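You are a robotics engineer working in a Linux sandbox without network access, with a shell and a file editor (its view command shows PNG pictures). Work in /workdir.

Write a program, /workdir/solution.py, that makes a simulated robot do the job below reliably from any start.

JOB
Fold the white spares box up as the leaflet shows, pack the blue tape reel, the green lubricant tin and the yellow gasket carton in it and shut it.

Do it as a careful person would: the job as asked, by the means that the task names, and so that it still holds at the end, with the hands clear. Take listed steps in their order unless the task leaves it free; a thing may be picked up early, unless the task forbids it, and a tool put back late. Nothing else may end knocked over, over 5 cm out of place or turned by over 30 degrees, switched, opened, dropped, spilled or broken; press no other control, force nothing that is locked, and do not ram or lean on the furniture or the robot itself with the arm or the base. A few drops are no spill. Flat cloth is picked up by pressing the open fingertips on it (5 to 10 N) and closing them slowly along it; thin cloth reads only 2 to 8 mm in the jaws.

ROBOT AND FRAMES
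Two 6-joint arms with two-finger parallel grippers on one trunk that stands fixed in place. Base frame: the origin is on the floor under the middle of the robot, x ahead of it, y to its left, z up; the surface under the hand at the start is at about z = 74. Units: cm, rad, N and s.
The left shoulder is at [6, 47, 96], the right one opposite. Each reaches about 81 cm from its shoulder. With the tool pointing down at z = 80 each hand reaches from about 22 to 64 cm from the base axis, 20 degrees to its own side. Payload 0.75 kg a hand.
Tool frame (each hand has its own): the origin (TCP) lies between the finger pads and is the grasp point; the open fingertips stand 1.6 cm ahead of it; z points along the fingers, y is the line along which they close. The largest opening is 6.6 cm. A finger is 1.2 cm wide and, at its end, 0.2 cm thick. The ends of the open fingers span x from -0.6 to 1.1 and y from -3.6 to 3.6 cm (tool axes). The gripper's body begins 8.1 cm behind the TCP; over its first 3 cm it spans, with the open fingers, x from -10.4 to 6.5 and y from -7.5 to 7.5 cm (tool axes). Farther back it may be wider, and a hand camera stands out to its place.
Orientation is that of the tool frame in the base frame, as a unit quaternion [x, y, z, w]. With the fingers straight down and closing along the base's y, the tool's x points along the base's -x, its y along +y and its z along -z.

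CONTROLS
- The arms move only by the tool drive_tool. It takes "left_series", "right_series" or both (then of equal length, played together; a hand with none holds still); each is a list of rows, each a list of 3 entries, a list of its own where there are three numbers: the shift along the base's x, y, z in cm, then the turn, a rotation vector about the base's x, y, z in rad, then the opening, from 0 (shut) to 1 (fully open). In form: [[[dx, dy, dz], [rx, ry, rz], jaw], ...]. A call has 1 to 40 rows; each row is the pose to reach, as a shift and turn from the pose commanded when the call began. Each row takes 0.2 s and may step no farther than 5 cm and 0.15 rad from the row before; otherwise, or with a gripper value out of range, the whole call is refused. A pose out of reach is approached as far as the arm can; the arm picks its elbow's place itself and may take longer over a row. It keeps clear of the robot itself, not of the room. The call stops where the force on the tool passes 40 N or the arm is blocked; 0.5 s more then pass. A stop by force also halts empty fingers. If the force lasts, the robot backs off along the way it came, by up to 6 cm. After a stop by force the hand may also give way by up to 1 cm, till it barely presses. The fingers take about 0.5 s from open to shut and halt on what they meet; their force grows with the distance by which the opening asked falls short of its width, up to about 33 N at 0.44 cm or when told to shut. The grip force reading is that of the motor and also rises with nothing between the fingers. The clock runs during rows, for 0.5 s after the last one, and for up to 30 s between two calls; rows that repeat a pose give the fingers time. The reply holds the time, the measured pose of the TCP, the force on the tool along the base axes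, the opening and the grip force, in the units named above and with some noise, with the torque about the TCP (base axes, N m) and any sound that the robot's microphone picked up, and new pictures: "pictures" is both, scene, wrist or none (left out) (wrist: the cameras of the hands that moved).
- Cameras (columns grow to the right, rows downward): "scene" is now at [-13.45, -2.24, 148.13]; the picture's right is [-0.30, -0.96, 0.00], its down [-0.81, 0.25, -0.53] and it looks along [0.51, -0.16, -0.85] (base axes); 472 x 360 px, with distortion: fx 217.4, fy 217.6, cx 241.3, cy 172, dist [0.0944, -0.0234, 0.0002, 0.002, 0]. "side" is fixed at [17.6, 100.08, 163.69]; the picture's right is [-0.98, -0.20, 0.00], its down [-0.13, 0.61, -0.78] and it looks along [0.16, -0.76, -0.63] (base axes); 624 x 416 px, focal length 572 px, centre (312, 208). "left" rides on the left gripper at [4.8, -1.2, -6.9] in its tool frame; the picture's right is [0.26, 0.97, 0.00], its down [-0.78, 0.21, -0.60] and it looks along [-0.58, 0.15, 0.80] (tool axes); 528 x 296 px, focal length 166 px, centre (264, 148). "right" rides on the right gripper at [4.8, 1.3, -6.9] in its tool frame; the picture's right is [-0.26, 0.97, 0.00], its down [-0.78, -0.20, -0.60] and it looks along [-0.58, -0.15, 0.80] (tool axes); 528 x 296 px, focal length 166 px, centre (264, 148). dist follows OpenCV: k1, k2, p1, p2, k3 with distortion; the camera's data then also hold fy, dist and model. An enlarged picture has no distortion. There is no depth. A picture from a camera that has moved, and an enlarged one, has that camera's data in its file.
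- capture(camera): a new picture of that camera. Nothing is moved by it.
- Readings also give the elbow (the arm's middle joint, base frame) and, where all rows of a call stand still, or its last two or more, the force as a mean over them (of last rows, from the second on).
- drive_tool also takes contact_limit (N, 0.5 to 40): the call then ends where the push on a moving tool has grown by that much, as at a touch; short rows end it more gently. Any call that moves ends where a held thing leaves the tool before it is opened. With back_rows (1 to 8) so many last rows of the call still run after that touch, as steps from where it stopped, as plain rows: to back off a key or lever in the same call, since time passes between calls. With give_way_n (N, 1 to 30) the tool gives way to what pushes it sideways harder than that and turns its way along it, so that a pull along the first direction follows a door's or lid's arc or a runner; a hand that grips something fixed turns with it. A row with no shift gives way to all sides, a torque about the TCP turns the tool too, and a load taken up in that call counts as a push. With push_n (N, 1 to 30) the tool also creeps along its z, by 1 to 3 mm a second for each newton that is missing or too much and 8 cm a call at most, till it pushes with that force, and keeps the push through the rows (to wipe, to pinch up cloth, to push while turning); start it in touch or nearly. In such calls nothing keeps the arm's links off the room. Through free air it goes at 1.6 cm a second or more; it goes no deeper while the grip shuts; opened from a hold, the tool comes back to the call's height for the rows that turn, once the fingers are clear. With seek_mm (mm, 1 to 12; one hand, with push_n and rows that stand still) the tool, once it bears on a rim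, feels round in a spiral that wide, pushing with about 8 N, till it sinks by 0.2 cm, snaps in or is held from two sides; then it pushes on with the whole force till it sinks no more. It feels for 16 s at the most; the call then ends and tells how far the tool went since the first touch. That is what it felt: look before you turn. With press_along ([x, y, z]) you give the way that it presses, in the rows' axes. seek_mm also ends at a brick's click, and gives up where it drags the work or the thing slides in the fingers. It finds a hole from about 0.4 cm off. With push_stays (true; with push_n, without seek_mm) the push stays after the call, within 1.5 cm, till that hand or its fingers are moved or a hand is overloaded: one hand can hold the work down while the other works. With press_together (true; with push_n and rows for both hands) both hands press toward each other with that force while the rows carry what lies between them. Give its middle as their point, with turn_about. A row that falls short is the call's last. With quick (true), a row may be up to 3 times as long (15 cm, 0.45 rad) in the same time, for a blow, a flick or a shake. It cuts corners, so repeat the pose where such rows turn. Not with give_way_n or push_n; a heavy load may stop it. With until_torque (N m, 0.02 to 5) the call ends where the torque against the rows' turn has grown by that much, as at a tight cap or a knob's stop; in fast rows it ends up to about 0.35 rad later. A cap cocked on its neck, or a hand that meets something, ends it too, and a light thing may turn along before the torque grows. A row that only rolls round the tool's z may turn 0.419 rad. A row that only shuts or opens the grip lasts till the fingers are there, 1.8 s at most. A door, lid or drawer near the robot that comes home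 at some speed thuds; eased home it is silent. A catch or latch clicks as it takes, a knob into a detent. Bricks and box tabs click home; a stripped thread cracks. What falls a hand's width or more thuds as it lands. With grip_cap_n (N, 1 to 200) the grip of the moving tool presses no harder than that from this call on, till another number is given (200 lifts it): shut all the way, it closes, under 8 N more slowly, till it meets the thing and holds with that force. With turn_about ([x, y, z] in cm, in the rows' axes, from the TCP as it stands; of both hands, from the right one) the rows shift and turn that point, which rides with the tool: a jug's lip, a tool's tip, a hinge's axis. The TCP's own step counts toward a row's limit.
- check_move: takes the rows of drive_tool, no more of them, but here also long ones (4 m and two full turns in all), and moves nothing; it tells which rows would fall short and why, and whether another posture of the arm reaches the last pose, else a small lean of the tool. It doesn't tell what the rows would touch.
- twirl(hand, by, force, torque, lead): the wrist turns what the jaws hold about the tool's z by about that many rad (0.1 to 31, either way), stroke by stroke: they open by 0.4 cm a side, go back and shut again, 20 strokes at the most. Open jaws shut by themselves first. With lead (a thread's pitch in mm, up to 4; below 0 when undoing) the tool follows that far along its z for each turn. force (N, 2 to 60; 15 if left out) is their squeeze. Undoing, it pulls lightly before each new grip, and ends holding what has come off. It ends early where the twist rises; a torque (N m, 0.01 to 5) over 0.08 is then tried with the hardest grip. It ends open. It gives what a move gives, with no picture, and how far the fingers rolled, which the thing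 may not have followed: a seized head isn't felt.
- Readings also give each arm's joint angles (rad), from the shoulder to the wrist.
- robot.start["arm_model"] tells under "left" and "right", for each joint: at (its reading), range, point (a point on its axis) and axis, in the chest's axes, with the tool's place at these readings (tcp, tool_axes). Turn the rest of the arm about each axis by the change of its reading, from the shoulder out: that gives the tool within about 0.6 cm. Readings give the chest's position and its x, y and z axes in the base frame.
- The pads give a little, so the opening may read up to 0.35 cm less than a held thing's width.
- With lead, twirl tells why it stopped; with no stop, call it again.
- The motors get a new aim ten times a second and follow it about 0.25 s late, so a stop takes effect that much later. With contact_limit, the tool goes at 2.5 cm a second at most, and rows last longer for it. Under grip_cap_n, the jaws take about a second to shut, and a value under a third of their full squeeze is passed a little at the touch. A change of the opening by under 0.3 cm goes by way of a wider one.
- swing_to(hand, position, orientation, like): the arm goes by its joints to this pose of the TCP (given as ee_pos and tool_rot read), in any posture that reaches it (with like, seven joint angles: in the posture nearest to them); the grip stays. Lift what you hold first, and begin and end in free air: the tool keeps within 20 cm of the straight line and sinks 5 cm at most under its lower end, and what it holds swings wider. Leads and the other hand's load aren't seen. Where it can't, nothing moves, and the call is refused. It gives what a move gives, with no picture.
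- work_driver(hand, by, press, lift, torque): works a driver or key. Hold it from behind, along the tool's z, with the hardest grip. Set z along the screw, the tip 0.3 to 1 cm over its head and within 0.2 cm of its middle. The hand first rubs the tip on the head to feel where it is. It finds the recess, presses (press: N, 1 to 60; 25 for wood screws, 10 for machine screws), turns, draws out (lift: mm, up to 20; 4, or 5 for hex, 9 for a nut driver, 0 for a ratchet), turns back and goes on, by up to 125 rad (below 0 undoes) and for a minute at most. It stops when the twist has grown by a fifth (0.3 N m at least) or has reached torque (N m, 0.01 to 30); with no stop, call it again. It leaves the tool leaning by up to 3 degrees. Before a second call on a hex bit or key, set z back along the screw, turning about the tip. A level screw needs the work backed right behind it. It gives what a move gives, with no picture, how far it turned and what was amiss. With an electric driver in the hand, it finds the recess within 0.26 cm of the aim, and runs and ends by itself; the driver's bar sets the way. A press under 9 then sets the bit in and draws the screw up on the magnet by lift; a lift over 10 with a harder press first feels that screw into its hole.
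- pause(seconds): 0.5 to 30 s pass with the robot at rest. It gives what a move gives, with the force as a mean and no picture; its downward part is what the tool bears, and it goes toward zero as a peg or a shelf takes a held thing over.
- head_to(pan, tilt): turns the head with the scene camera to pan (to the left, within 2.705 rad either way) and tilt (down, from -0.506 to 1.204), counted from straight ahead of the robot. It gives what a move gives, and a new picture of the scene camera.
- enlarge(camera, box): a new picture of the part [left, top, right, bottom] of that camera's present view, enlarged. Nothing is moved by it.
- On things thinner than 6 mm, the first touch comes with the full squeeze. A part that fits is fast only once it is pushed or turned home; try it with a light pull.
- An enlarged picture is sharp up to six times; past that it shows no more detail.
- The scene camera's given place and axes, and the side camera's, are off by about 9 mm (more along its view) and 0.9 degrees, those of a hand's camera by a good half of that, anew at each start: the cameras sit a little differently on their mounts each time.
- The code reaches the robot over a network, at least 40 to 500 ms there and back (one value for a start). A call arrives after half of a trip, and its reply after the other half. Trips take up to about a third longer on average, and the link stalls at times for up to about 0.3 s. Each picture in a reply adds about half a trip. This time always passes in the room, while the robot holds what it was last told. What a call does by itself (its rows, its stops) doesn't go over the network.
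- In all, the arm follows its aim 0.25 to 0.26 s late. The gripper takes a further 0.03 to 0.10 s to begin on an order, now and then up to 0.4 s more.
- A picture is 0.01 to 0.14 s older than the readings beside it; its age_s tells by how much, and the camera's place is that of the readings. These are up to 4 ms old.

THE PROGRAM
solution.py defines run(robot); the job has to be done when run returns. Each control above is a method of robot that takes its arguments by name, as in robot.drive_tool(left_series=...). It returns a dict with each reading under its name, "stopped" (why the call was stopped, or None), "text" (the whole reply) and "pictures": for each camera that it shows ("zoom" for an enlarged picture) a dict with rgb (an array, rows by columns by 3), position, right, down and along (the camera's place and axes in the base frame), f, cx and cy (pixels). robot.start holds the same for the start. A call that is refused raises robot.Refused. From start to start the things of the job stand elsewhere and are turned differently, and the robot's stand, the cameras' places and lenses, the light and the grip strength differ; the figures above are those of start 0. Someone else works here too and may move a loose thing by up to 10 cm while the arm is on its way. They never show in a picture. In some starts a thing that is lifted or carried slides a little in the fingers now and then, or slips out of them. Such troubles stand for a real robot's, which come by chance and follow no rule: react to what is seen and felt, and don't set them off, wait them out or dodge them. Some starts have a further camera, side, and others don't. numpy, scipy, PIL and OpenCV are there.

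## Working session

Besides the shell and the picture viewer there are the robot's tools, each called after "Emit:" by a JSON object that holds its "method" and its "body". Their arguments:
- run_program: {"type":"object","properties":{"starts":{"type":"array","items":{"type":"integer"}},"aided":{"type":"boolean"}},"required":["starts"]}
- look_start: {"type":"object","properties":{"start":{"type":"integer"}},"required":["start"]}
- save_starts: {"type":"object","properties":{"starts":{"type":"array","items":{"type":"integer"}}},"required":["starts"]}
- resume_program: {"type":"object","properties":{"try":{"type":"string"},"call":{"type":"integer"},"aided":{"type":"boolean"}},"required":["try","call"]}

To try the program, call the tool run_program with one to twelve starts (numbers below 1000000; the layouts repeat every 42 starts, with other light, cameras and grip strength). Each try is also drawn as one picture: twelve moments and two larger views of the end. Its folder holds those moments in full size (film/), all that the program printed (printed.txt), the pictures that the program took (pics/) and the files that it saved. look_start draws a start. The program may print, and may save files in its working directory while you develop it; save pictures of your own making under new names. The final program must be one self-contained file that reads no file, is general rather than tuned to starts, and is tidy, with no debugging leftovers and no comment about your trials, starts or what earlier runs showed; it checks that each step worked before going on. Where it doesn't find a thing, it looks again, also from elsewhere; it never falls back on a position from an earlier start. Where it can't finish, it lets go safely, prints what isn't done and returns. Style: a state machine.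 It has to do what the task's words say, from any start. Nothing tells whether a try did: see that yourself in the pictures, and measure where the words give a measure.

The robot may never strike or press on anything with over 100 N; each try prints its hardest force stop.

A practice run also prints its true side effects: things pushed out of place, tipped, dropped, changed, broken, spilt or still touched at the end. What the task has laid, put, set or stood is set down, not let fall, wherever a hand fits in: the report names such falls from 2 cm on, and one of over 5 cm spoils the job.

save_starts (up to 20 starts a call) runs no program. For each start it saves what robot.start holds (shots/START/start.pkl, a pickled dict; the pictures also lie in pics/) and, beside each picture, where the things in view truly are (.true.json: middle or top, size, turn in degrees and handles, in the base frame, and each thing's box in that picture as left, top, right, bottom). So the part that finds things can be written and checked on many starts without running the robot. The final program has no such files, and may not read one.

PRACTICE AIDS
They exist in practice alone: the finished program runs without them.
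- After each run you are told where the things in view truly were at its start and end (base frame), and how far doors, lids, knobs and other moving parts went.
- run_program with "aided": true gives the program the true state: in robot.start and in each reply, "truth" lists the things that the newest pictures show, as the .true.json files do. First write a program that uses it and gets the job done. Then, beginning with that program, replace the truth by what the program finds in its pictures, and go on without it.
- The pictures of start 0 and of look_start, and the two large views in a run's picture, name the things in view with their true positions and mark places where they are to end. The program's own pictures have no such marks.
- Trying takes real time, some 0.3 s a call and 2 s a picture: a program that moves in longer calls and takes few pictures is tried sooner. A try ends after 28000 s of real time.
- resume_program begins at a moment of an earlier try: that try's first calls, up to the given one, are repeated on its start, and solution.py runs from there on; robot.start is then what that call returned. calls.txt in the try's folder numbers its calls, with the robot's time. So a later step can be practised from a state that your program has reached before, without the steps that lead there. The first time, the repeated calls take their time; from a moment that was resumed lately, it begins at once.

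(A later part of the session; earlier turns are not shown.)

```bash
cd /workdir; f(){ grep -v price runs/082_start$1/log.txt | awk "/== front call $2/,/== [a-z]* call $3/" | sed 's/\] *\[\([^]]*\)\] *\[\([^]]*\)\] *\(\[[^]]*\]\)/] [\1] [\2] \3\n/g' | cut -c1-190 | tail -n +12; }; f 0 615 658; f 10 468 510; f 9 554 598; f 23 828 867; f 23 761 804
```

```text
[-5.   6.3] [-5.2  6.1] [-7.9  2.9] [-4. -4.  2.]
[-3.6  5.2] [-3.9  5. ] [-6.9  2.5] [-4. -6.  2.]
[-3.1  3.5] [-3.3  3.6] [-6.4  2.4] [-6. -8.  4.]
[-3.3  2.1] [-3.3  2.3] [-6.   1.8] [-5. -7.  6.]
   STOP 642 stopped in row 2 (right hand): the held thing left the tool; the commanded pose is now the measured one
 r [-2.58 -6.11  1.86] [-2.59 -3.45  1.88] goal [-3.   -4.73  1.45] F [-3. -6.  5.] w 2.66 ff 1.6
   SOUND 644 right hand out of reach, approached as far as the arm can: row 9 (row 9: the arm would meet the other arm; short by 0.3 cm and 0.07 rad)
 r [-2.93 -6.68  1.95] [-2.94 -2.98  1.03] goal [-3.   -5.17  1.74] F [-4. -8.  3.] w 3.81 ff 0.7
   SOUND 645 right hand out of reach, approached as far as the arm can: row 2 (row 2: the arm would meet the other arm; short by 0.5 cm and 0.07 rad)
   SOUND 646 right hand out of reach, approached as far as the arm can: row 2 (row 2: the arm would meet the other arm; short by 0.4 cm and 0.07 rad)
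 r [-2.86 -5.69  2.02] [-2.86 -4.4   1.69] goal [-3.   -5.17  1.74] F [-3. -9.  9.] w 1.33 ff 21.7
   SOUND 647 right hand out of reach, approached as far as the arm can: row 1 (row 1: the arm would meet the other arm; short by 0.8 cm and 0.017 rad)
 r [-2.88 -5.43  1.98] [-2.88 -4.29  1.69] goal [-2.86 -5.04  1.86] F [-2. -4.  4.] w 1.17 ff 14.5
 r [-2.9  -5.49  1.93] [-2.9  -4.3   1.63] goal [-2.86 -5.04  1.86] F [-2. -5.  3.] w 1.22 ff 11.2
 r [-2.95 -5.46  1.94] [-2.95 -4.26  1.64] goal [-2.86 -5.04  1.86] F [-1. -2.  3.] w 1.24 ff 8.0
   travel via 1 -1.5 -1.8
   see 658 ([34.8, 4.3, 74.2], 3.0, 0) front 90 top 70 inner 108
== front call 658 t 1323 real 1280 spot [35.1  4.8  2.9  0. ]
[-5.   6.3] [-5.4  6.1] [-8.1  2.9] [-4. -3.  4.]
[-3.6  5.2] [-4.1  5. ] [-7.   2.5] [-3. -2. -2.]
[-3.1  3.5] [-3.3  3.7] [-6.4  2.5] [-7. -7.  6.]
[-3.3  2.1] [-3.   2.2] [-6.2  1.6] [-5. -4.  5.]
 r [-2.9  -5.92  1.73] [-2.88 -3.2   1.78] goal [-3.   -4.72  1.45] F [-2. -2.  5.] w 2.72 ff 1.2
 r [-3.17 -7.24  1.9 ] [-3.16 -3.73  0.74] goal [-3.   -5.16  1.74] F [-4. -6.  2.] w 3.7 ff 12.6
 r [-3.54 -5.81  1.24] [-3.53 -4.41  0.8 ] goal [-3.   -5.16  1.74] F [-3. -4.  5.] w 1.47 ff 24.9
 r [-3.79 -5.56  0.87] [-3.76 -4.09  0.44] goal [-3.53 -5.11  1.02] F [ 2.  1. 13.] w 1.54 ff 14.1
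 r [-3.79 -5.57  0.88] [-3.76 -4.08  0.44] goal [-3.53 -5.11  1.02] F [ 1. -1. 12.] w 1.55 ff 9.6
 r [-3.76 -5.54  0.87] [-3.73 -4.05  0.43] goal [-3.53 -5.11  1.02] F [ 3.  2. 13.] w 1.55 ff 6.0
   travel via 1 -0.5 -0.8
   see 510 ([34.8, 2.1, 74.1], 10.0, 0) sideL 92 front 90 top 76 inner 102
== front call 510 t 1100 real 1114 spot [34.3  2.1  9.7  0. ]
[-5.   6.3] [-4.9  6.4] [-7.7  3.2] [-3. -5.  5.]
[-3.6  5.2] [-3.4  5.2] [-6.4  2.7] [-5. -3.  7.]
[-3.1  3.5] [-3.1  3.5] [-6.3  2.2] [-5. -4.  5.]
[-3.3  2.1] [-3.5  2.2] [-6.1  1.7] [-3. -4.  7.]
   STOP 583 stopped in row 6 (right hand): the held thing left the tool; the commanded pose is now the measured one
 r [-2.61 -6.27  1.69] [-2.59 -3.3   1.74] goal [-2.6  -4.78  1.71] F [1. 2. 1.] w 2.97 ff 0.9
 r [-3.12 -6.96  2.03] [-3.11 -3.67  0.98] goal [-3.   -5.17  1.74] F [-1. -2.  4.] w 3.45 ff 3.7
 r [-3.43 -5.74  1.35] [-3.42 -4.36  0.93] goal [-3.   -5.17  1.74] F [-1. -3.  6.] w 1.44 ff 30.7
 r [-3.61 -5.5   1.3 ] [-3.59 -4.13  0.91] goal [-3.43 -5.05  1.14] F [ 1. -2. 14.] w 1.42 ff 14.4
 r [-3.63 -5.54  1.19] [-3.61 -4.16  0.8 ] goal [-3.43 -5.05  1.14] F [ 2. -1. 13.] w 1.43 ff 10.3
   SOUND 590 heard: click, click
 r [-3.71 -5.58  1.09] [-3.69 -4.14  0.67] goal [-3.43 -5.05  1.14] F [ 1. -2. 13.] w 1.5 ff 7.6
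   travel via 1 0.4 0.1
   see 598 ([33.8, 7.0, 74.1], 5.0, 0) sideL 90 earFR 90 earFL 90 front 89 top 80 inner 99
== front call 598 t 1458 real 1415 spot [34.6  6.4  4.6  0. ]
[-5.   6.3] [-5.5  6.1] [-8.2  3. ] [-3. -3.  2.]
[-3.6  5.2] [-4.   4.9] [-7.   2.4] [-4. -5.  3.]
[-3.1  3.5] [-3.   3.5] [-6.   2.4] [-4. -5.  2.]
[-3.3  2.1] [-3.   2.3] [-6.1  1.8] [-2. -4.  3.]
   STOP 853 stopped in row 4 (right hand): the held thing left the tool; the commanded pose is now the measured one
 r [-2.6  -5.9   1.61] [-2.61 -3.09  1.98] goal [-2.61 -4.49  1.79] F [ 3.  4. -1.] w 2.84 ff 1.8
 r [-3.22 -6.94  2.22] [-3.2  -3.5   1.14] goal [-3.   -5.17  1.74] F [-3. -5.  2.] w 3.6 ff 11.7
   STOP 855 stopped in row 1 (right hand): the held thing left the tool; the commanded pose is now the measured one
 r [-3.28 -5.4   2.03] [-3.27 -4.22  1.69] goal [-3.41 -5.05  1.49] F [-1. -2.  4.] w 1.22 ff 28.9
 r [-3.64 -5.08  1.34] [-3.61 -3.8   1.02] goal [-3.27 -4.81  1.86] F [ 3.  0. 16.] w 1.32 ff 15.0
   SOUND 859 heard: click, click
 r [-3.6  -5.15  1.26] [-3.56 -3.82  0.92] goal [-3.27 -4.81  1.86] F [ 2. -0. 16.] w 1.37 ff 10.4
   travel via 1 0.4 0.1
   see 867 ([34.2, 7.0, 74.1], 4.0, 0) earFL 90 front 89 top 79 inner 100
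== front call 867 t 1979 real 2099 spot [34.6  6.2  4.6  0. ]
[-5.   6.3] [-4.9  6.4] [-7.7  3.2] [-4. -5.  5.]
[-3.6  5.2] [-3.6  5.3] [-6.5  2.8] [-5. -5.  6.]
[-3.1  3.5] [-3.   3.5] [-6.3  2.3] [-4. -3.  4.]
[-3.3  2.1] [-3.2  2.4] [-5.8  1.9] [-2. -2.  8.]
   STOP 789 stopped in row 4 (right hand): the held thing left the tool; the commanded pose is now the measured one
 r [-2.64 -6.18  1.49] [-2.6  -3.33  1.86] goal [-2.62 -4.76  1.68] F [3. 4. 2.] w 2.87 ff 2.4
   STOP 790 stopped in row 4 (right hand): the held thing left the tool; the commanded pose is now the measured one
 r [-2.58 -6.09  1.39] [-2.59 -3.43  1.57] goal [-2.58 -4.76  1.48] F [4. 5. 1.] w 2.66 ff 2.9
 r [-3.   -6.28  0.7 ] [-2.98 -4.6   0.79] goal [-2.58 -4.76  1.48] F [1. 1. 6.] w 1.69 ff 25.3
 r [-2.97 -6.22  0.81] [-2.96 -4.59  0.89] goal [-2.99 -5.44  0.75] F [ 1. -0. 11.] w 1.64 ff 13.8
 r [-2.99 -6.26  0.73] [-2.98 -4.59  0.81] goal [-2.99 -5.44  0.75] F [ 0. -1. 11.] w 1.67 ff 9.9
 r [-2.94 -6.32  0.7 ] [-2.92 -4.64  0.79] goal [-2.99 -5.44  0.75] F [ 1.  1. 12.] w 1.69 ff 7.1
   see 804 ([34.6, 4.2, 74.1], 5.0, 0) sideR 90 sideL 90 earFR 89 front 51 top 56 inner 52
== front call 804 t 1857 real 1982 spot [35.   3.4  5.1  0. ]
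```

```bash
cd /workdir; ls; wc -l src/*.py; cat build.sh
```

```text
build.sh
cache
pics
runs
shots
solution.py
src
start0
tools
   219 src/arm.py
    42 src/base0.py
   174 src/calib.py
   116 src/dbg.py
    33 src/exp0.py
   170 src/find.py
    17 src/geom0.py
    47 src/head.py
   364 src/job.py
    27 src/kin0.py
   531 src/steps.py
     0 src/track.py
   312 src/vision.py
   201 src/work.py
  2253 total
#!/bin/bash
# build.sh            -> final program;  build.sh dev [settings] -> development build
cd /workdir
cat src/head.py src/vision.py src/arm.py src/find.py src/track.py src/calib.py src/work.py src/steps.py src/job.py > /tmp/all.py
if [ -n "$1" ]; then grep -v '#final$' /tmp/all.py > solution.py; cat src/dbg.py >> solution.py; shift; for l in "$@"; do echo "$l" >> solution.py; done
else grep -v '#dev$' /tmp/all.py | sed 's/  #final$//' > solution.py; fi
python3 -c "import ast;ast.parse(open('/workdir/solution.py').read())"
```

```bash
cd /workdir; cat src/head.py src/arm.py
```

```text
"""Folds the white spares box, packs three things in it and shuts it. Units: cm, degrees for creases, else rad."""
from collections import Counter
from contextlib import suppress
from copy import copy
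from functools import cache, partial
from itertools import product

import cv2
import numpy as np
from scipy.spatial import cKDTree
from scipy.spatial.transform import Rotation as Rot

TABLE = 74.0
HANDS = ('left', 'right')
TIP = np.array([0.3, 0.0, 1.6])      # the middle of the fingertips, from the TCP in tool axes
OPENING = 6.6
U, V, UP = np.eye(3)


class Failed(Exception):
    """A step that could not be done."""


def turn(rotvec):
    return cv2.Rodrigues(np.array(rotvec, float))[0]


def rotvec(R):
    return Rot.from_matrix(R).as_rotvec()


def unit(v):
    v = np.array(v, float)
    return v / np.linalg.norm(v)


def axes(z, x):
    """The tool's axes with the fingers along z and the hand camera's side toward x."""
    z = unit(z)
    x = unit(np.array(x, float) - z * np.dot(x, z))
    return np.c_[x, np.cross(z, x), z]


def lean(degrees, toward):
    """The direction that leans so far from straight down toward a level direction."""
    t = np.radians(degrees)
    return np.r_[unit(toward[:2]) * np.sin(t), -np.cos(t)]


# ---------------------------------------------------------------- arms
JOINTS = [0, 1, 3, 4, 5, 6]
STIFFNESS = np.array([43, 265, 227, 10.4, 37, 10.4]) * 100      # of the joints, N cm / rad
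FRICTION = np.array([4, 10, 6, 3, 2.4, 5.5]) / 1000             # how far a moving joint trails its command, rad
WEIGHT, WEIGHT_BACK = 9.3, 20.6                                 # the hand sags under this load, so far behind its tips


class Arm:
    """One arm: its kinematics, what was last commanded, and how its readings differ from the truth."""

    def __init__(self, start, hand):
        model = start['arm_model'][hand]
        chest, origin = np.array(start['chest axes']).T, np.array(start['chest position'])
        self.hand = hand
        self.home = np.array(model['at'])[JOINTS]
        self.limits = np.array(model['range'])[JOINTS] + [0.04, -0.04]
        self.points = np.array(model['point'])[JOINTS] @ chest.T + origin
        self.axes = np.array([unit(chest @ a) for a in np.array(model['axis'])[JOINTS]])
        self.R0 = Rot.from_matrix(chest @ np.array(model['tool_axes']).T).as_matrix()
        self.p0 = chest @ model['tcp'] + origin + self.R0 @ TIP
        self.offsets = np.zeros(6)      # true joint angles less their readings
        self.mount = np.zeros(6)        # true hand camera less its given place, in tool axes
        self.read(start)
        self.jaw = min(1.0, self.width / OPENING)
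        self.restart()

    def read(self, reply):
        self.q = np.array(reply[self.hand + '_joint angles'])[JOINTS] + self.offsets
        self.width = reply[self.hand + '_gripper_width']
        self.force = np.array(reply.get(self.hand + '_mean force', reply[self.hand + '_wrist_force']))
        self.tip, self.R = self.forward(self.q)[:2]

    def restart(self):
        """Begins anew from the measured pose, in which the hand is taken to bear on nothing."""
        self.goal = self.q.copy()
        self.trail = np.zeros(6)
        self.push, self.pushing = np.zeros(3), 0
        self.sent = self.command(self.q)

    def torques(self, q, force, at):
        return self.jacobian(q).T @ np.r_[force, np.cross(self.forward(q)[1] @ at, force)]

    def command(self, q, width=0.0):
        """The joint angles to command, so that the hand is at the true posture q and the finger `pushing` pushes."""
        load = self.torques(q, self.push, [0, self.pushing * width / 2, 0]) + self.torques(q, [0, 0, WEIGHT], [0, 0, -WEIGHT_BACK])
        return q - self.offsets + self.trail * FRICTION + load / STIFFNESS

    def advance(self, q):
        self.trail = np.clip(self.trail + (q - self.goal) / 0.002, -1, 1)
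        self.goal = q.copy()

    def forward(self, q):
        """Fingertip place, tool axes, and the joints' places and axes."""
        R, t, points, dirs = np.eye(3), np.zeros(3), [], []
        for point, axis, angle in zip(self.points, self.axes, q - self.home):
            points.append(R @ point + t)
            dirs.append(R @ axis)
            step = turn(axis * angle)
            t, R = t + R @ (point - step @ point), R @ step
        return R @ self.p0 + t, R @ self.R0, np.array(points), np.array(dirs)

    def jacobian(self, q):
        tip, _, points, dirs = self.forward(q)
        return np.r_[np.cross(dirs, tip - points).T, dirs.T]

    def solve(self, tip, R, seed):
        """Joint angles near the seed for this pose, or None."""
        q = np.array(seed, float)
        for _ in range(50):
            p, S, points, dirs = self.forward(q)
            error = np.r_[tip - p, 20 * rotvec(R @ S.T)]
            if np.linalg.norm(error) < 0.02:
                return q
            J = np.r_[np.cross(dirs, p - points).T, 20 * dirs.T]
            step = np.linalg.solve(J.T @ J + 0.5 * np.eye(6), J.T @ error)
            q = np.clip(q + step * min(1, 0.4 / np.abs(step).max()), *self.limits.T)
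        return None

    def posture(self, tip, R):
        """Joint angles for this pose with the elbow up and the forearm rolled least, or None."""
        wrist = tip - R[:, 2] * np.linalg.norm(self.p0 - self.points[4]) - self.points[1]
        if np.linalg.norm(wrist) > 60.0:
            return None
        was = self.points[4] - self.points[1]
        seed = np.array([0, 0.6, 1.3, 0, 1.0, 0])
        seed[0] = self.home[0] + self.axes[0, 2] * (np.arctan2(wrist[1], wrist[0]) - np.arctan2(was[1], was[0]))
        S, dirs = self.forward(seed)[1::2]
        x = S.T @ R[:, 0]
        seed[5] = np.clip(np.arctan2(x[1], x[0]) * np.sign(dirs[5] @ S[:, 2]), -2.9, 2.9)
        return self.solve(tip, R, seed)

    def finger(self, side):
        """The tip of the finger on the tool's +y (1) or -y (-1) side."""
        return self.tip + side * self.width / 2 * self.R[:, 1]

    def view(self, pic, q=None, slack=(0.12, 0.005), offsets=None):
        """The hand camera's picture, placed where the camera truly is."""
        q = self.q if q is None else q
        tip, R = self.forward(q)[:2]
        read_tip, read_R = self.forward(q - self.offsets)[:2]
        view = View(pic, slack, tip)
        mount = turn(self.mount[3:])
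        view.R = R @ mount @ read_R.T @ view.R
        view.eye = tip + R @ (self.mount[:3] + mount @ read_R.T @ (view.eye - read_tip))
        return view


class Rig:
    """Both arms. Moves are given as true joint angles."""

    def __init__(self, robot):
        self.robot = robot
        self.arms = {hand: Arm(robot.start, hand) for hand in HANDS}
        self.reply, self.clicks = robot.start, 0

    def take(self, reply):
        self.reply = reply
        self.clicks += sum(line.count('click') for line in reply.get('text', '').splitlines() if line.startswith('heard'))
        for arm in self.arms.values():
            arm.read(reply)
        return reply

    def play(self, series, **options):
        """Plays {arm: [(joint angles to command, jaw), ...]}; returns why it was stopped, or None."""
        count = max(len(rows) for rows in series.values())
        for first in range(0, count, 40):
            for arm, rows in series.items():
                rows = (rows + rows[-1:] * count)[first:min(first + 40, count)]
                tip0, R0 = arm.forward(arm.sent)[:2]
                out = []
                for q, jaw in rows:
                    tip, R = arm.forward(q)[:2]
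                    shift = tip - tip0 - (R - R0) @ TIP
                    out.append([shift.tolist(), rotvec(R @ R0.T).tolist(), float(np.clip(jaw, 0, 1))])
                options[arm.hand + '_series'] = out
                arm.sent, arm.jaw = rows[-1][0].copy(), rows[-1][1]
            stopped = self.take(self.robot.drive_tool(**options))['stopped']
            if 'approached as far' in self.reply['text']:
                for arm in series:
                    arm.sent = arm.command(arm.q, arm.width)
            if stopped:
                for arm in self.arms.values():
                    if arm in series or 'force' in stopped:
                        arm.restart()
                return stopped
        return None

    def rows(self, arm, path, widths, pushes, step, hold=0):
        """Rows (joint angles to command, jaw) through true postures, none much longer than `step`."""
        def split(q0, q1, size):
            (p0, R0), (p1, R1) = arm.forward(q0)[:2], arm.forward(q1)[:2]
            n = int(np.ceil(max(np.linalg.norm(p1 - p0) / size, np.linalg.norm(rotvec(R1 @ R0.T)) / min(0.11, 0.06 * size),
                                np.abs(q1 - q0).max() / min(0.1, 0.06 * size), 1)))
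            return [q0 + (q1 - q0) * i / n for i in range(1, n + 1)]

        rows = [(arm.sent, arm.jaw)]
        for waypoint, width, arm.push in zip(path, np.broadcast_to(widths, len(path)), np.broadcast_to(pushes, (len(path), 3))):
            commands, was = [rows[-1][0]], rows[-1][1] * OPENING
            for q in split(arm.goal, waypoint, step):
                arm.advance(q)
                commands += split(commands[-1], arm.command(q, width or arm.width), step + 0.5)
            stages = max(1, int(abs(width - was) / 0.5))      # the jaw is quicker than the arm, so it follows in stages
            shares = np.floor(np.linspace(0, stages, len(commands))[1:]) / stages
            rows += [(c, (was + share * (width - was)) / OPENING) for c, share in zip(commands[1:], shares)]
        return rows[1:] + rows[-1:] * hold

    def line(self, arm, poses, seed=None):
        """True joint angles along straight lines through these (tip, R); R may be None to keep it."""
        q = arm.goal if seed is None else seed
        out = []
        for tip, R in poses:
            p0, R0 = arm.forward(q)[:2]
            R = R0 if R is None else R
            spin = rotvec(R @ R0.T)
            n = int(np.ceil(max(np.linalg.norm(tip - p0) / 2.0, np.linalg.norm(spin) / 0.1, 1)))
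            for i in range(1, n + 1):
                q = arm.solve(p0 + (tip - p0) * i / n, turn(spin * i / n) @ R0, q)
                if q is None:
                    raise Failed(f'the {arm.hand} hand cannot reach {np.round(tip, 1)}')
                out.append(q)
        return out

    def follow(self, arm, path, step=1.0, width=None, push=None, hold=0, **options):
        """Goes through true joint angles; the opening to ask and the push are one for all or one for each."""
        rows = self.rows(arm, path, arm.jaw * OPENING if width is None else width, arm.push if push is None else push, step, hold)
        return self.play({arm: rows}, **options)

    def move(self, arm, *poses, **options):
        return self.follow(arm, self.line(arm, poses), **options)

    def shift(self, arm, by, **options):
        return self.move(arm, (arm.forward(arm.goal)[0] + by, None), **options)

    def anchor(self, arm):
        """Takes the measured posture for the goal of the command that stands."""
        arm.goal = arm.q.copy()
        arm.sent = arm.command(arm.q, arm.width)

    def settle(self, arm, within=0.12, tries=3):
        """Leads the command on till the fingertips are at their goal."""
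        goal = arm.goal
        tip, R = arm.forward(goal)[:2]
        for _ in range(tries):
            if max(np.linalg.norm(tip - arm.tip), 8 * np.linalg.norm(rotvec(R @ arm.R.T))) < within:
                return True
            self.anchor(arm)
            self.follow(arm, [goal])
        return False

    def grip(self, arm, width, hold=1, **options):
        return self.follow(arm, [arm.goal], width=width, hold=hold, **options)

    def bear(self, arm, force, finger=0, **options):
        """Lets the fingertips, or the one on this side, push with this force where they are."""
        arm.trail = np.clip(arm.trail + arm.torques(arm.goal, force - arm.push, np.zeros(3)) / STIFFNESS / FRICTION, -1, 1)
        arm.push, arm.pushing = np.array(force, float), finger
        return self.follow(arm, [arm.goal], **options)
```

```bash
cd /workdir; cat src/vision.py
```

```text
# ---------------------------------------------------------------- the card model
# Box frame: origin on the table under the middle of the base, u to the right, v toward the lid, w up.
CARD = 0.28


def mirror(points):
    return [(-u, v) for u, v in points][::-1]


def both(points):
    return points + mirror(points)


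_SIDE = [(9.15, -5.57), (13.52, -5.57), (13.52, 5.57), (9.15, 5.57)]
_EAR_B = [(9.42, 5.57), (13.37, 5.57), (13.37, 8.55), (12.32, 10.56), (9.42, 10.56)]
_EAR_F = [(9.42, -5.57), (9.42, -11.09), (12.32, -11.09), (13.37, -9.1), (13.37, -5.57)]
_WING = [(8.7, 10.8), (9.3, 10.9), (10.0, 11.3), (11.0, 12.45), (12.25, 14.6), (12.25, 18.92), (8.7, 20.27)]
# name: (parent, a point of the crease, its axis, outline)
PANELS = {
    'base': (None, (0, 0), (1, 0), both([(9.15, -5.91), (9.15, 5.91)])),
    'sideR': ('base', (9.15, 0), (0, -1), _SIDE),
    'sideL': ('base', (-9.15, 0), (0, 1), mirror(_SIDE)),
    'earBR': ('sideR', (11, 5.57), (1, 0), _EAR_B),
    'earBL': ('sideL', (-11, 5.57), (1, 0), mirror(_EAR_B)),
    'earFR': ('sideR', (11, -5.57), (-1, 0), _EAR_F),
    'earFL': ('sideL', (-11, -5.57), (-1, 0), mirror(_EAR_F)),
    'front': ('base', (0, -5.91), (-1, 0), both([(9.3, -10.22), (9.3, -5.91)])),
    'top': ('front', (0, -10.22), (-1, 0), both([(8.9, -10.88), (8.9, -10.22)])),
    'inner': ('top', (0, -10.88), (-1, 0), both([(8.7, -14.92), (8.9, -10.88)])),
    'back': ('base', (0, 5.91), (1, 0), both([(9.15, 5.91), (9.15, 10.22)])),
    'lid': ('back', (0, 10.22), (1, 0), both([(8.8, 10.22), (8.8, 21.0)])),
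    'wingR': ('lid', (8.7, 15), (0, -1), _WING),
    'wingL': ('lid', (-8.7, 15), (0, 1), mirror(_WING)),
    'flap': ('lid', (0, 21.0), (1, 0), both([(8.2, 21.0), (7.1, 24.45)])),
}
NAMES = list(PANELS)
HINGES = NAMES[1:]


def lineage(name):
    return [] if name == 'base' else lineage(PANELS[name][0]) + [name]


def panel_frames(angles):
    """For each panel the turn and shift that carry its flat points to the folded box; 'tilt' tips it over its back crease."""
    R, pivot = turn([-np.radians(angles.get('tilt', 0.0)), 0, 0]), np.array([*PANELS['back'][1], CARD / 2])
    frames = {'base': (R, pivot - R @ pivot)}
    for name in HINGES:
        parent, point, axis, _ = PANELS[name]
        R0, t0 = frames[parent]
        pivot = np.array([*point, CARD / 2])
        R = turn(np.array([*axis, 0.0]) * np.radians(angles.get(name, 0.0)))
        frames[name] = (R0 @ R, t0 + R0 @ (pivot - R @ pivot))
    return frames


def folded(angles, name, u, v, w=CARD / 2):
    R, t = panel_frames(angles)[name]
    return R @ np.array([u, v, w]) + t


def _outline_samples(spacing=0.5):
    rows = []
    for k, name in enumerate(NAMES):
        poly = np.array(PANELS[name][3], float)
        for a, b in zip(poly, np.roll(poly, -1, 0)):
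            length = np.linalg.norm(b - a)
            n = int(length / spacing)
            for s in (np.arange(n) + 0.5) / max(n, 1):
                p, d = a + s * (b - a), (b - a) / length
                if name == 'inner' and p[1] < -14.9 and 3.1 < abs(p[0]) < 6.9:
                    if not 3.7 < abs(p[0]) < 6.3:
                        continue
                    p = p - [0, 0.33]
                rows.append([k, *p, *d])
    return np.array(rows)


def _half_planes(name):
    poly = cv2.convexHull(np.array(PANELS[name][3], np.float32))[:, 0].astype(float)
    d = np.roll(poly, -1, 0) - poly
    normal = np.c_[d[:, 1], -d[:, 0]] / np.linalg.norm(d, axis=1)[:, None]
    return normal, np.sum(normal * poly, 1)


SAMPLES = _outline_samples()
HALF_PLANES = [_half_planes(name) for name in NAMES]
MOVED_BY = np.array([[h in lineage(name) for h in HINGES] for name in NAMES])


def ray_hits(frames, eye, points):
    """Per point and panel, where the ray from the eye meets it (1 is at the point); inf where it misses."""
    out = np.full((len(points), len(NAMES)), np.inf)
    for k, name in enumerate(NAMES):
        R, t = frames[name]
        e, d = R.T @ (eye - t), (points - eye) @ R
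        s = (CARD / 2 - e[2]) / np.where(np.abs(d[:, 2]) < 1e-9, 1e-9, d[:, 2])
        normal, offset = HALF_PLANES[k]
        inside = np.all((e[:2] + s[:, None] * d[:, :2]) @ normal.T < offset + 0.05, 1) & (s > 0)
        out[inside, k] = s[inside]
    return out


# ---------------------------------------------------------------- cameras
class View:
    """A picture with its camera. A fit may move the camera about `pivot`, as far as `slack` (cm, rad) allows."""

    def __init__(self, pic, slack=(1e-3, 1e-5), pivot=None):
        self.rgb = np.asarray(pic['rgb'])
        self.R = Rot.from_matrix(np.c_[pic['right'], pic['down'], pic['along']]).as_matrix()
        self.eye = np.array(pic['position'], float)
        self.f = np.array([pic['f'], pic.get('fy', pic['f'])])
        self.c = np.array([pic['cx'], pic['cy']]) - 0.5
        self.dist = pic.get('dist')
        self.slack = slack
        self.pivot = self.eye.copy() if pivot is None else np.array(pivot, float)
        self.twist = np.zeros(6)
        log = np.log(self.rgb.astype(np.float32) + 6)
        self.light = cv2.GaussianBlur((log[..., 1] + log[..., 2]) / 2, (0, 0), 0.7)
        self.brown = cv2.GaussianBlur(log[..., 0] - log[..., 2], (0, 0), 1.0)
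        self.white = np.percentile(self.light[::2, ::2], 97)
        self.tint = np.median(self.brown[self.light > self.white - 0.35])
        robot = ((self.light < self.white - 1.0) & (self.brown < self.tint + 0.2)).astype(np.uint8)
        robot = cv2.morphologyEx(robot, cv2.MORPH_OPEN, np.ones((7, 7), np.uint8))
        self.hidden = cv2.dilate(robot, np.ones((5, 5), np.uint8)).astype(np.float32)

    def hues(self):
        """How much redder than green and greener than blue each pixel is, beyond the picture's own cast."""
        log = cv2.GaussianBlur(np.log(self.rgb.astype(np.float32) + 6), (0, 0), 0.6)
        red, yellow = log[..., 0] - log[..., 1], log[..., 1] - log[..., 2]
        pale = (np.abs(red - 0.02) < 0.12) & (np.abs(yellow - 0.07) < 0.15) & (self.rgb.min(2) > 90) & (self.rgb.max(2) < 250)
        return (red - np.median(red[pale]), yellow - np.median(yellow[pale])) if pale.sum() > 300 else (red - 0.02, yellow - 0.07)

    def pose(self):
        R = turn(self.twist[3:])
        return R @ self.R, self.pivot + self.twist[:3] + R @ (self.eye - self.pivot)

    def project(self, points):
        R, eye = self.pose()
        d = (np.asarray(points, float) - eye) @ R
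        z = np.maximum(d[..., 2], 1e-3)
        x, y = d[..., 0] / z, d[..., 1] / z
        if self.dist is not None:
            k1, k2, p1, p2, k3 = self.dist
            r = np.minimum(x * x + y * y, 3.0)
            g = 1 + r * (k1 + r * (k2 + r * k3))
            x, y = x * g + 2 * p1 * x * y + p2 * (r + 2 * x * x), y * g + p1 * (r + 2 * y * y) + 2 * p2 * x * y
        return np.stack([x, y], -1) * self.f + self.c

    def sample(self, image, px):
        px = px.astype(np.float32)
        return cv2.remap(image, px[..., 0], px[..., 1], cv2.INTER_LINEAR, borderMode=cv2.BORDER_REPLICATE)

    def inside(self, px, margin=2):
        h, w = self.rgb.shape[:2]
        return (px[..., 0] > margin) & (px[..., 0] < w - 1 - margin) & (px[..., 1] > margin) & (px[..., 1] < h - 1 - margin)


class Box:
    """Where the box is (R, origin) and how far each crease is folded (degrees)."""

    def __init__(self, origin, yaw, angles=None):
        self.origin = np.array(origin, float)
        self.R = turn([0, 0, yaw])
        self.angles = dict.fromkeys(HINGES + ['tilt'], 0.0)
        self.angles.update(angles or {})

    def copy(self):
        other = Box(self.origin, 0, self.angles)
        other.R = self.R.copy()
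        return other

    def at(self, x, y, yaw, tilt=0.0):
        """The same box somewhere else (turn and tilt in degrees)."""
        return Box([x, y, self.origin[2]], np.radians(yaw), {**self.angles, 'tilt': tilt})

    @property
    def spot(self):
        return np.r_[self.origin[:2], np.degrees(self.yaw), self.angles['tilt']]

    @property
    def yaw(self):
        return np.arctan2(self.R[1, 0], self.R[0, 0])

    def world(self, p):
        return np.asarray(p, float) @ self.R.T + self.origin

    def local(self, p):
        return (np.asarray(p, float) - self.origin) @ self.R

    def holds(self, place):
        """Whether this place lies over the base."""
        return bool(np.all(np.abs(self.local(place)[:2]) < [9.0, 5.8]))

    def outline(self, **angles):
        """Points along all edges and creases, in the base frame."""
        frames = panel_frames({**self.angles, **angles})
        points = SAMPLES[::2]
        R, t = (np.array([frames[n][i] for n in NAMES])[points[:, 0].astype(int)] for i in (0, 1))
        return self.world(np.einsum('nij,nj->ni', R, np.c_[points[:, 1:3], np.full(len(points), CARD / 2)]) + t)


def visible_edges(box, view):
    """The outline points that the view shows: panel, place, pixel, outward pixel normal, and whether table lies beyond."""
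    frames = panel_frames(box.angles)
    eye = box.local(view.pose()[1])
    k = SAMPLES[:, 0].astype(int)
    R = np.array([frames[n][0] for n in NAMES])[k]
    t = np.array([frames[n][1] for n in NAMES])[k]
    mid = np.einsum('nij,nj->ni', R, np.c_[SAMPLES[:, 1:3], np.full(len(k), CARD / 2)]) + t
    along = np.einsum('nij,nj->ni', R[:, :, :2], SAMPLES[:, 3:5])
    ray = eye - mid
    ray /= np.linalg.norm(ray, axis=1)[:, None]
    facing = np.sum(R[:, :, 2] * ray, 1)
    point = mid + R[:, :, 2] * (np.sign(facing) * CARD / 2)[:, None]
    out = np.cross(along, ray) * np.sign(facing)[:, None]
    out /= np.linalg.norm(out, axis=1)[:, None] + 1e-9
    rows = np.arange(len(k))
    span = np.linalg.norm(eye - mid, axis=1)
    hits = ray_hits(frames, eye, mid - 0.1 * out)
    hits[rows, k] = np.inf
    seen = (hits.min(1) > 1 - 0.12 / span) & (np.abs(facing) > 0.15)
    beyond = (ray_hits(frames, eye, mid + 0.45 * out).min(1) - 1) * span
    near = (ray_hits(frames, eye, mid + 0.15 * out).min(1) - 1) * span
    table = np.isinf(beyond) & np.isinf(near)
    seen &= table | (np.minimum(beyond, near) > 1.2)
    world = box.world(point)
    px = view.project(world)
    normal = view.project(box.world(point + 0.05 * out)) - px
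    tangent = view.project(box.world(point + 0.05 * along)) - px
    tangent /= np.linalg.norm(tangent, axis=1)[:, None] + 1e-9
    normal -= tangent * np.sum(normal * tangent, 1)[:, None]
    normal /= np.linalg.norm(normal, axis=1)[:, None] + 1e-9
    seen &= view.inside(px) & ((world - view.pose()[1]) @ view.pose()[0][:, 2] > 2)
    seen &= view.sample(view.hidden, px[None])[0] < 0.5
    return k[seen], world[seen], px[seen], normal[seen], table[seen]


def edge_scores(view, px, normal, table, steps):
    """How much each step along the normal looks like the card's edge (0 to 1)."""
    pad = 4
    s = np.arange(steps[0] - pad, steps[-1] + pad + 1)
    line = px[:, None] + s[None, :, None] * normal[:, None]
    light, brown = view.sample(view.light, line), view.sample(view.brown, line)
    n = len(steps)

    def at(a, d):
        return a[:, pad + d:pad + d + n]

    drop = at(light, -1) - at(light, 1)
    wide = at(light, -3) - at(light, 3)
    browner = np.maximum(at(brown, 3), at(brown, 4)) - at(brown, -3)
    on_table = np.clip(wide / 0.4, 0, 1) * np.clip((browner - 0.08) / 0.15, 0, 1) * np.clip(drop / 0.3, 0, 1)
    pale = np.minimum(at(light, -4), at(light, 4)) > view.white - 0.95
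    on_card = 0.6 * np.clip((np.abs(drop) - 0.02) / 0.1, 0, 1) * pale * (np.abs(browner) < 0.25)
    strength = np.where(table[:, None], drop, np.abs(drop))
    left, right = np.roll(strength, 1, 1), np.roll(strength, -1, 1)
    peak = (strength >= left) & (strength > right)
    peak[:, [0, -1]] = False
    shift = np.clip(0.5 * (left - right) / np.minimum(left + right - 2 * strength, -1e-6), -0.5, 0.5)
    score = np.where(table[:, None], on_table, on_card) * peak * view.inside(line[:, pad:pad + n])
    return score, steps + shift


def fit(box, views, pose_slack=(1e-3, 1e-3, 1e-3, 1e-5, 1e-5, 1e-5), angle_slack=None, reach=1.5, rounds=14):
    """Moves the box, its creases and the cameras till the model's edges lie on those in the pictures.

    Returns the share of the edge points that found an edge, their number, and the covariance of the unknowns."""
    free = list(angle_slack or {})
    nb = 6 + len(free)
    sigma = np.concatenate([pose_slack, np.radians([angle_slack[h] for h in free])]
                           + [np.repeat(v.slack, 3) if len(v.slack) == 2 else v.slack for v in views])
    x = np.concatenate([np.zeros(nb)] + [v.twist for v in views])
    columns = [HINGES.index(h) for h in free]
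    for step in range(rounds):
        width = max(reach * 0.68 ** step, 0.03)
        H, g = np.diag(1 / sigma ** 2), -x / sigma ** 2
        frames = panel_frames(box.angles)
        found = total = 0
        for i, view in enumerate(views):
            k, world, px, normal, table = visible_edges(box, view)
            if len(k) == 0:
                continue
            grad = np.stack([np.sum((view.project(world + 0.01 * e) - px) * normal, 1) for e in np.eye(3)], 1) / 0.01
            spread = np.maximum(width * np.linalg.norm(grad, axis=1), 0.7)
            far = int(min(3 * spread.max(), 70)) + 2
            score, offset = edge_scores(view, px, normal, table, np.arange(-far, far + 1))
            like = score * np.exp(-0.5 * (offset / spread[:, None]) ** 2)
            mass = like.sum(1)
            residual = (like * offset).sum(1) / (mass + 1e-9)
            weight = mass / (mass + 0.15) / (spread ** 2 + 0.5) * 0.4
            J = np.zeros((len(k), len(x)))
            J[:, :3], J[:, 3:6] = grad, np.cross(world - box.origin, grad)
            for j, h in enumerate(free):
                R, t = frames[h]
                pivot, axis = box.world(R @ [*PANELS[h][1], CARD / 2] + t), box.R @ R @ [*PANELS[h][2], 0]
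                J[:, 6 + j] = np.cross(world - pivot, grad) @ axis * MOVED_BY[k, columns[j]]
            c = nb + 6 * i
            J[:, c:c + 3], J[:, c + 3:c + 6] = -grad, -np.cross(world - view.pivot - view.twist[:3], grad)
            H += J.T @ (J * weight[:, None])
            g += J.T @ (weight * residual)
            found += np.sum(mass > 0.2)
            total += len(k)
        d = np.linalg.solve(H, g)
        x += d
        box.origin = box.origin + d[:3]
        box.R = turn(d[3:6]) @ box.R
        for j, h in enumerate(free):
            box.angles[h] += np.degrees(d[6 + j])
        for i, view in enumerate(views):
            view.twist = x[nb + 6 * i:nb + 6 * i + 6].copy()
    return found / max(total, 1), found, np.linalg.inv(H)
```

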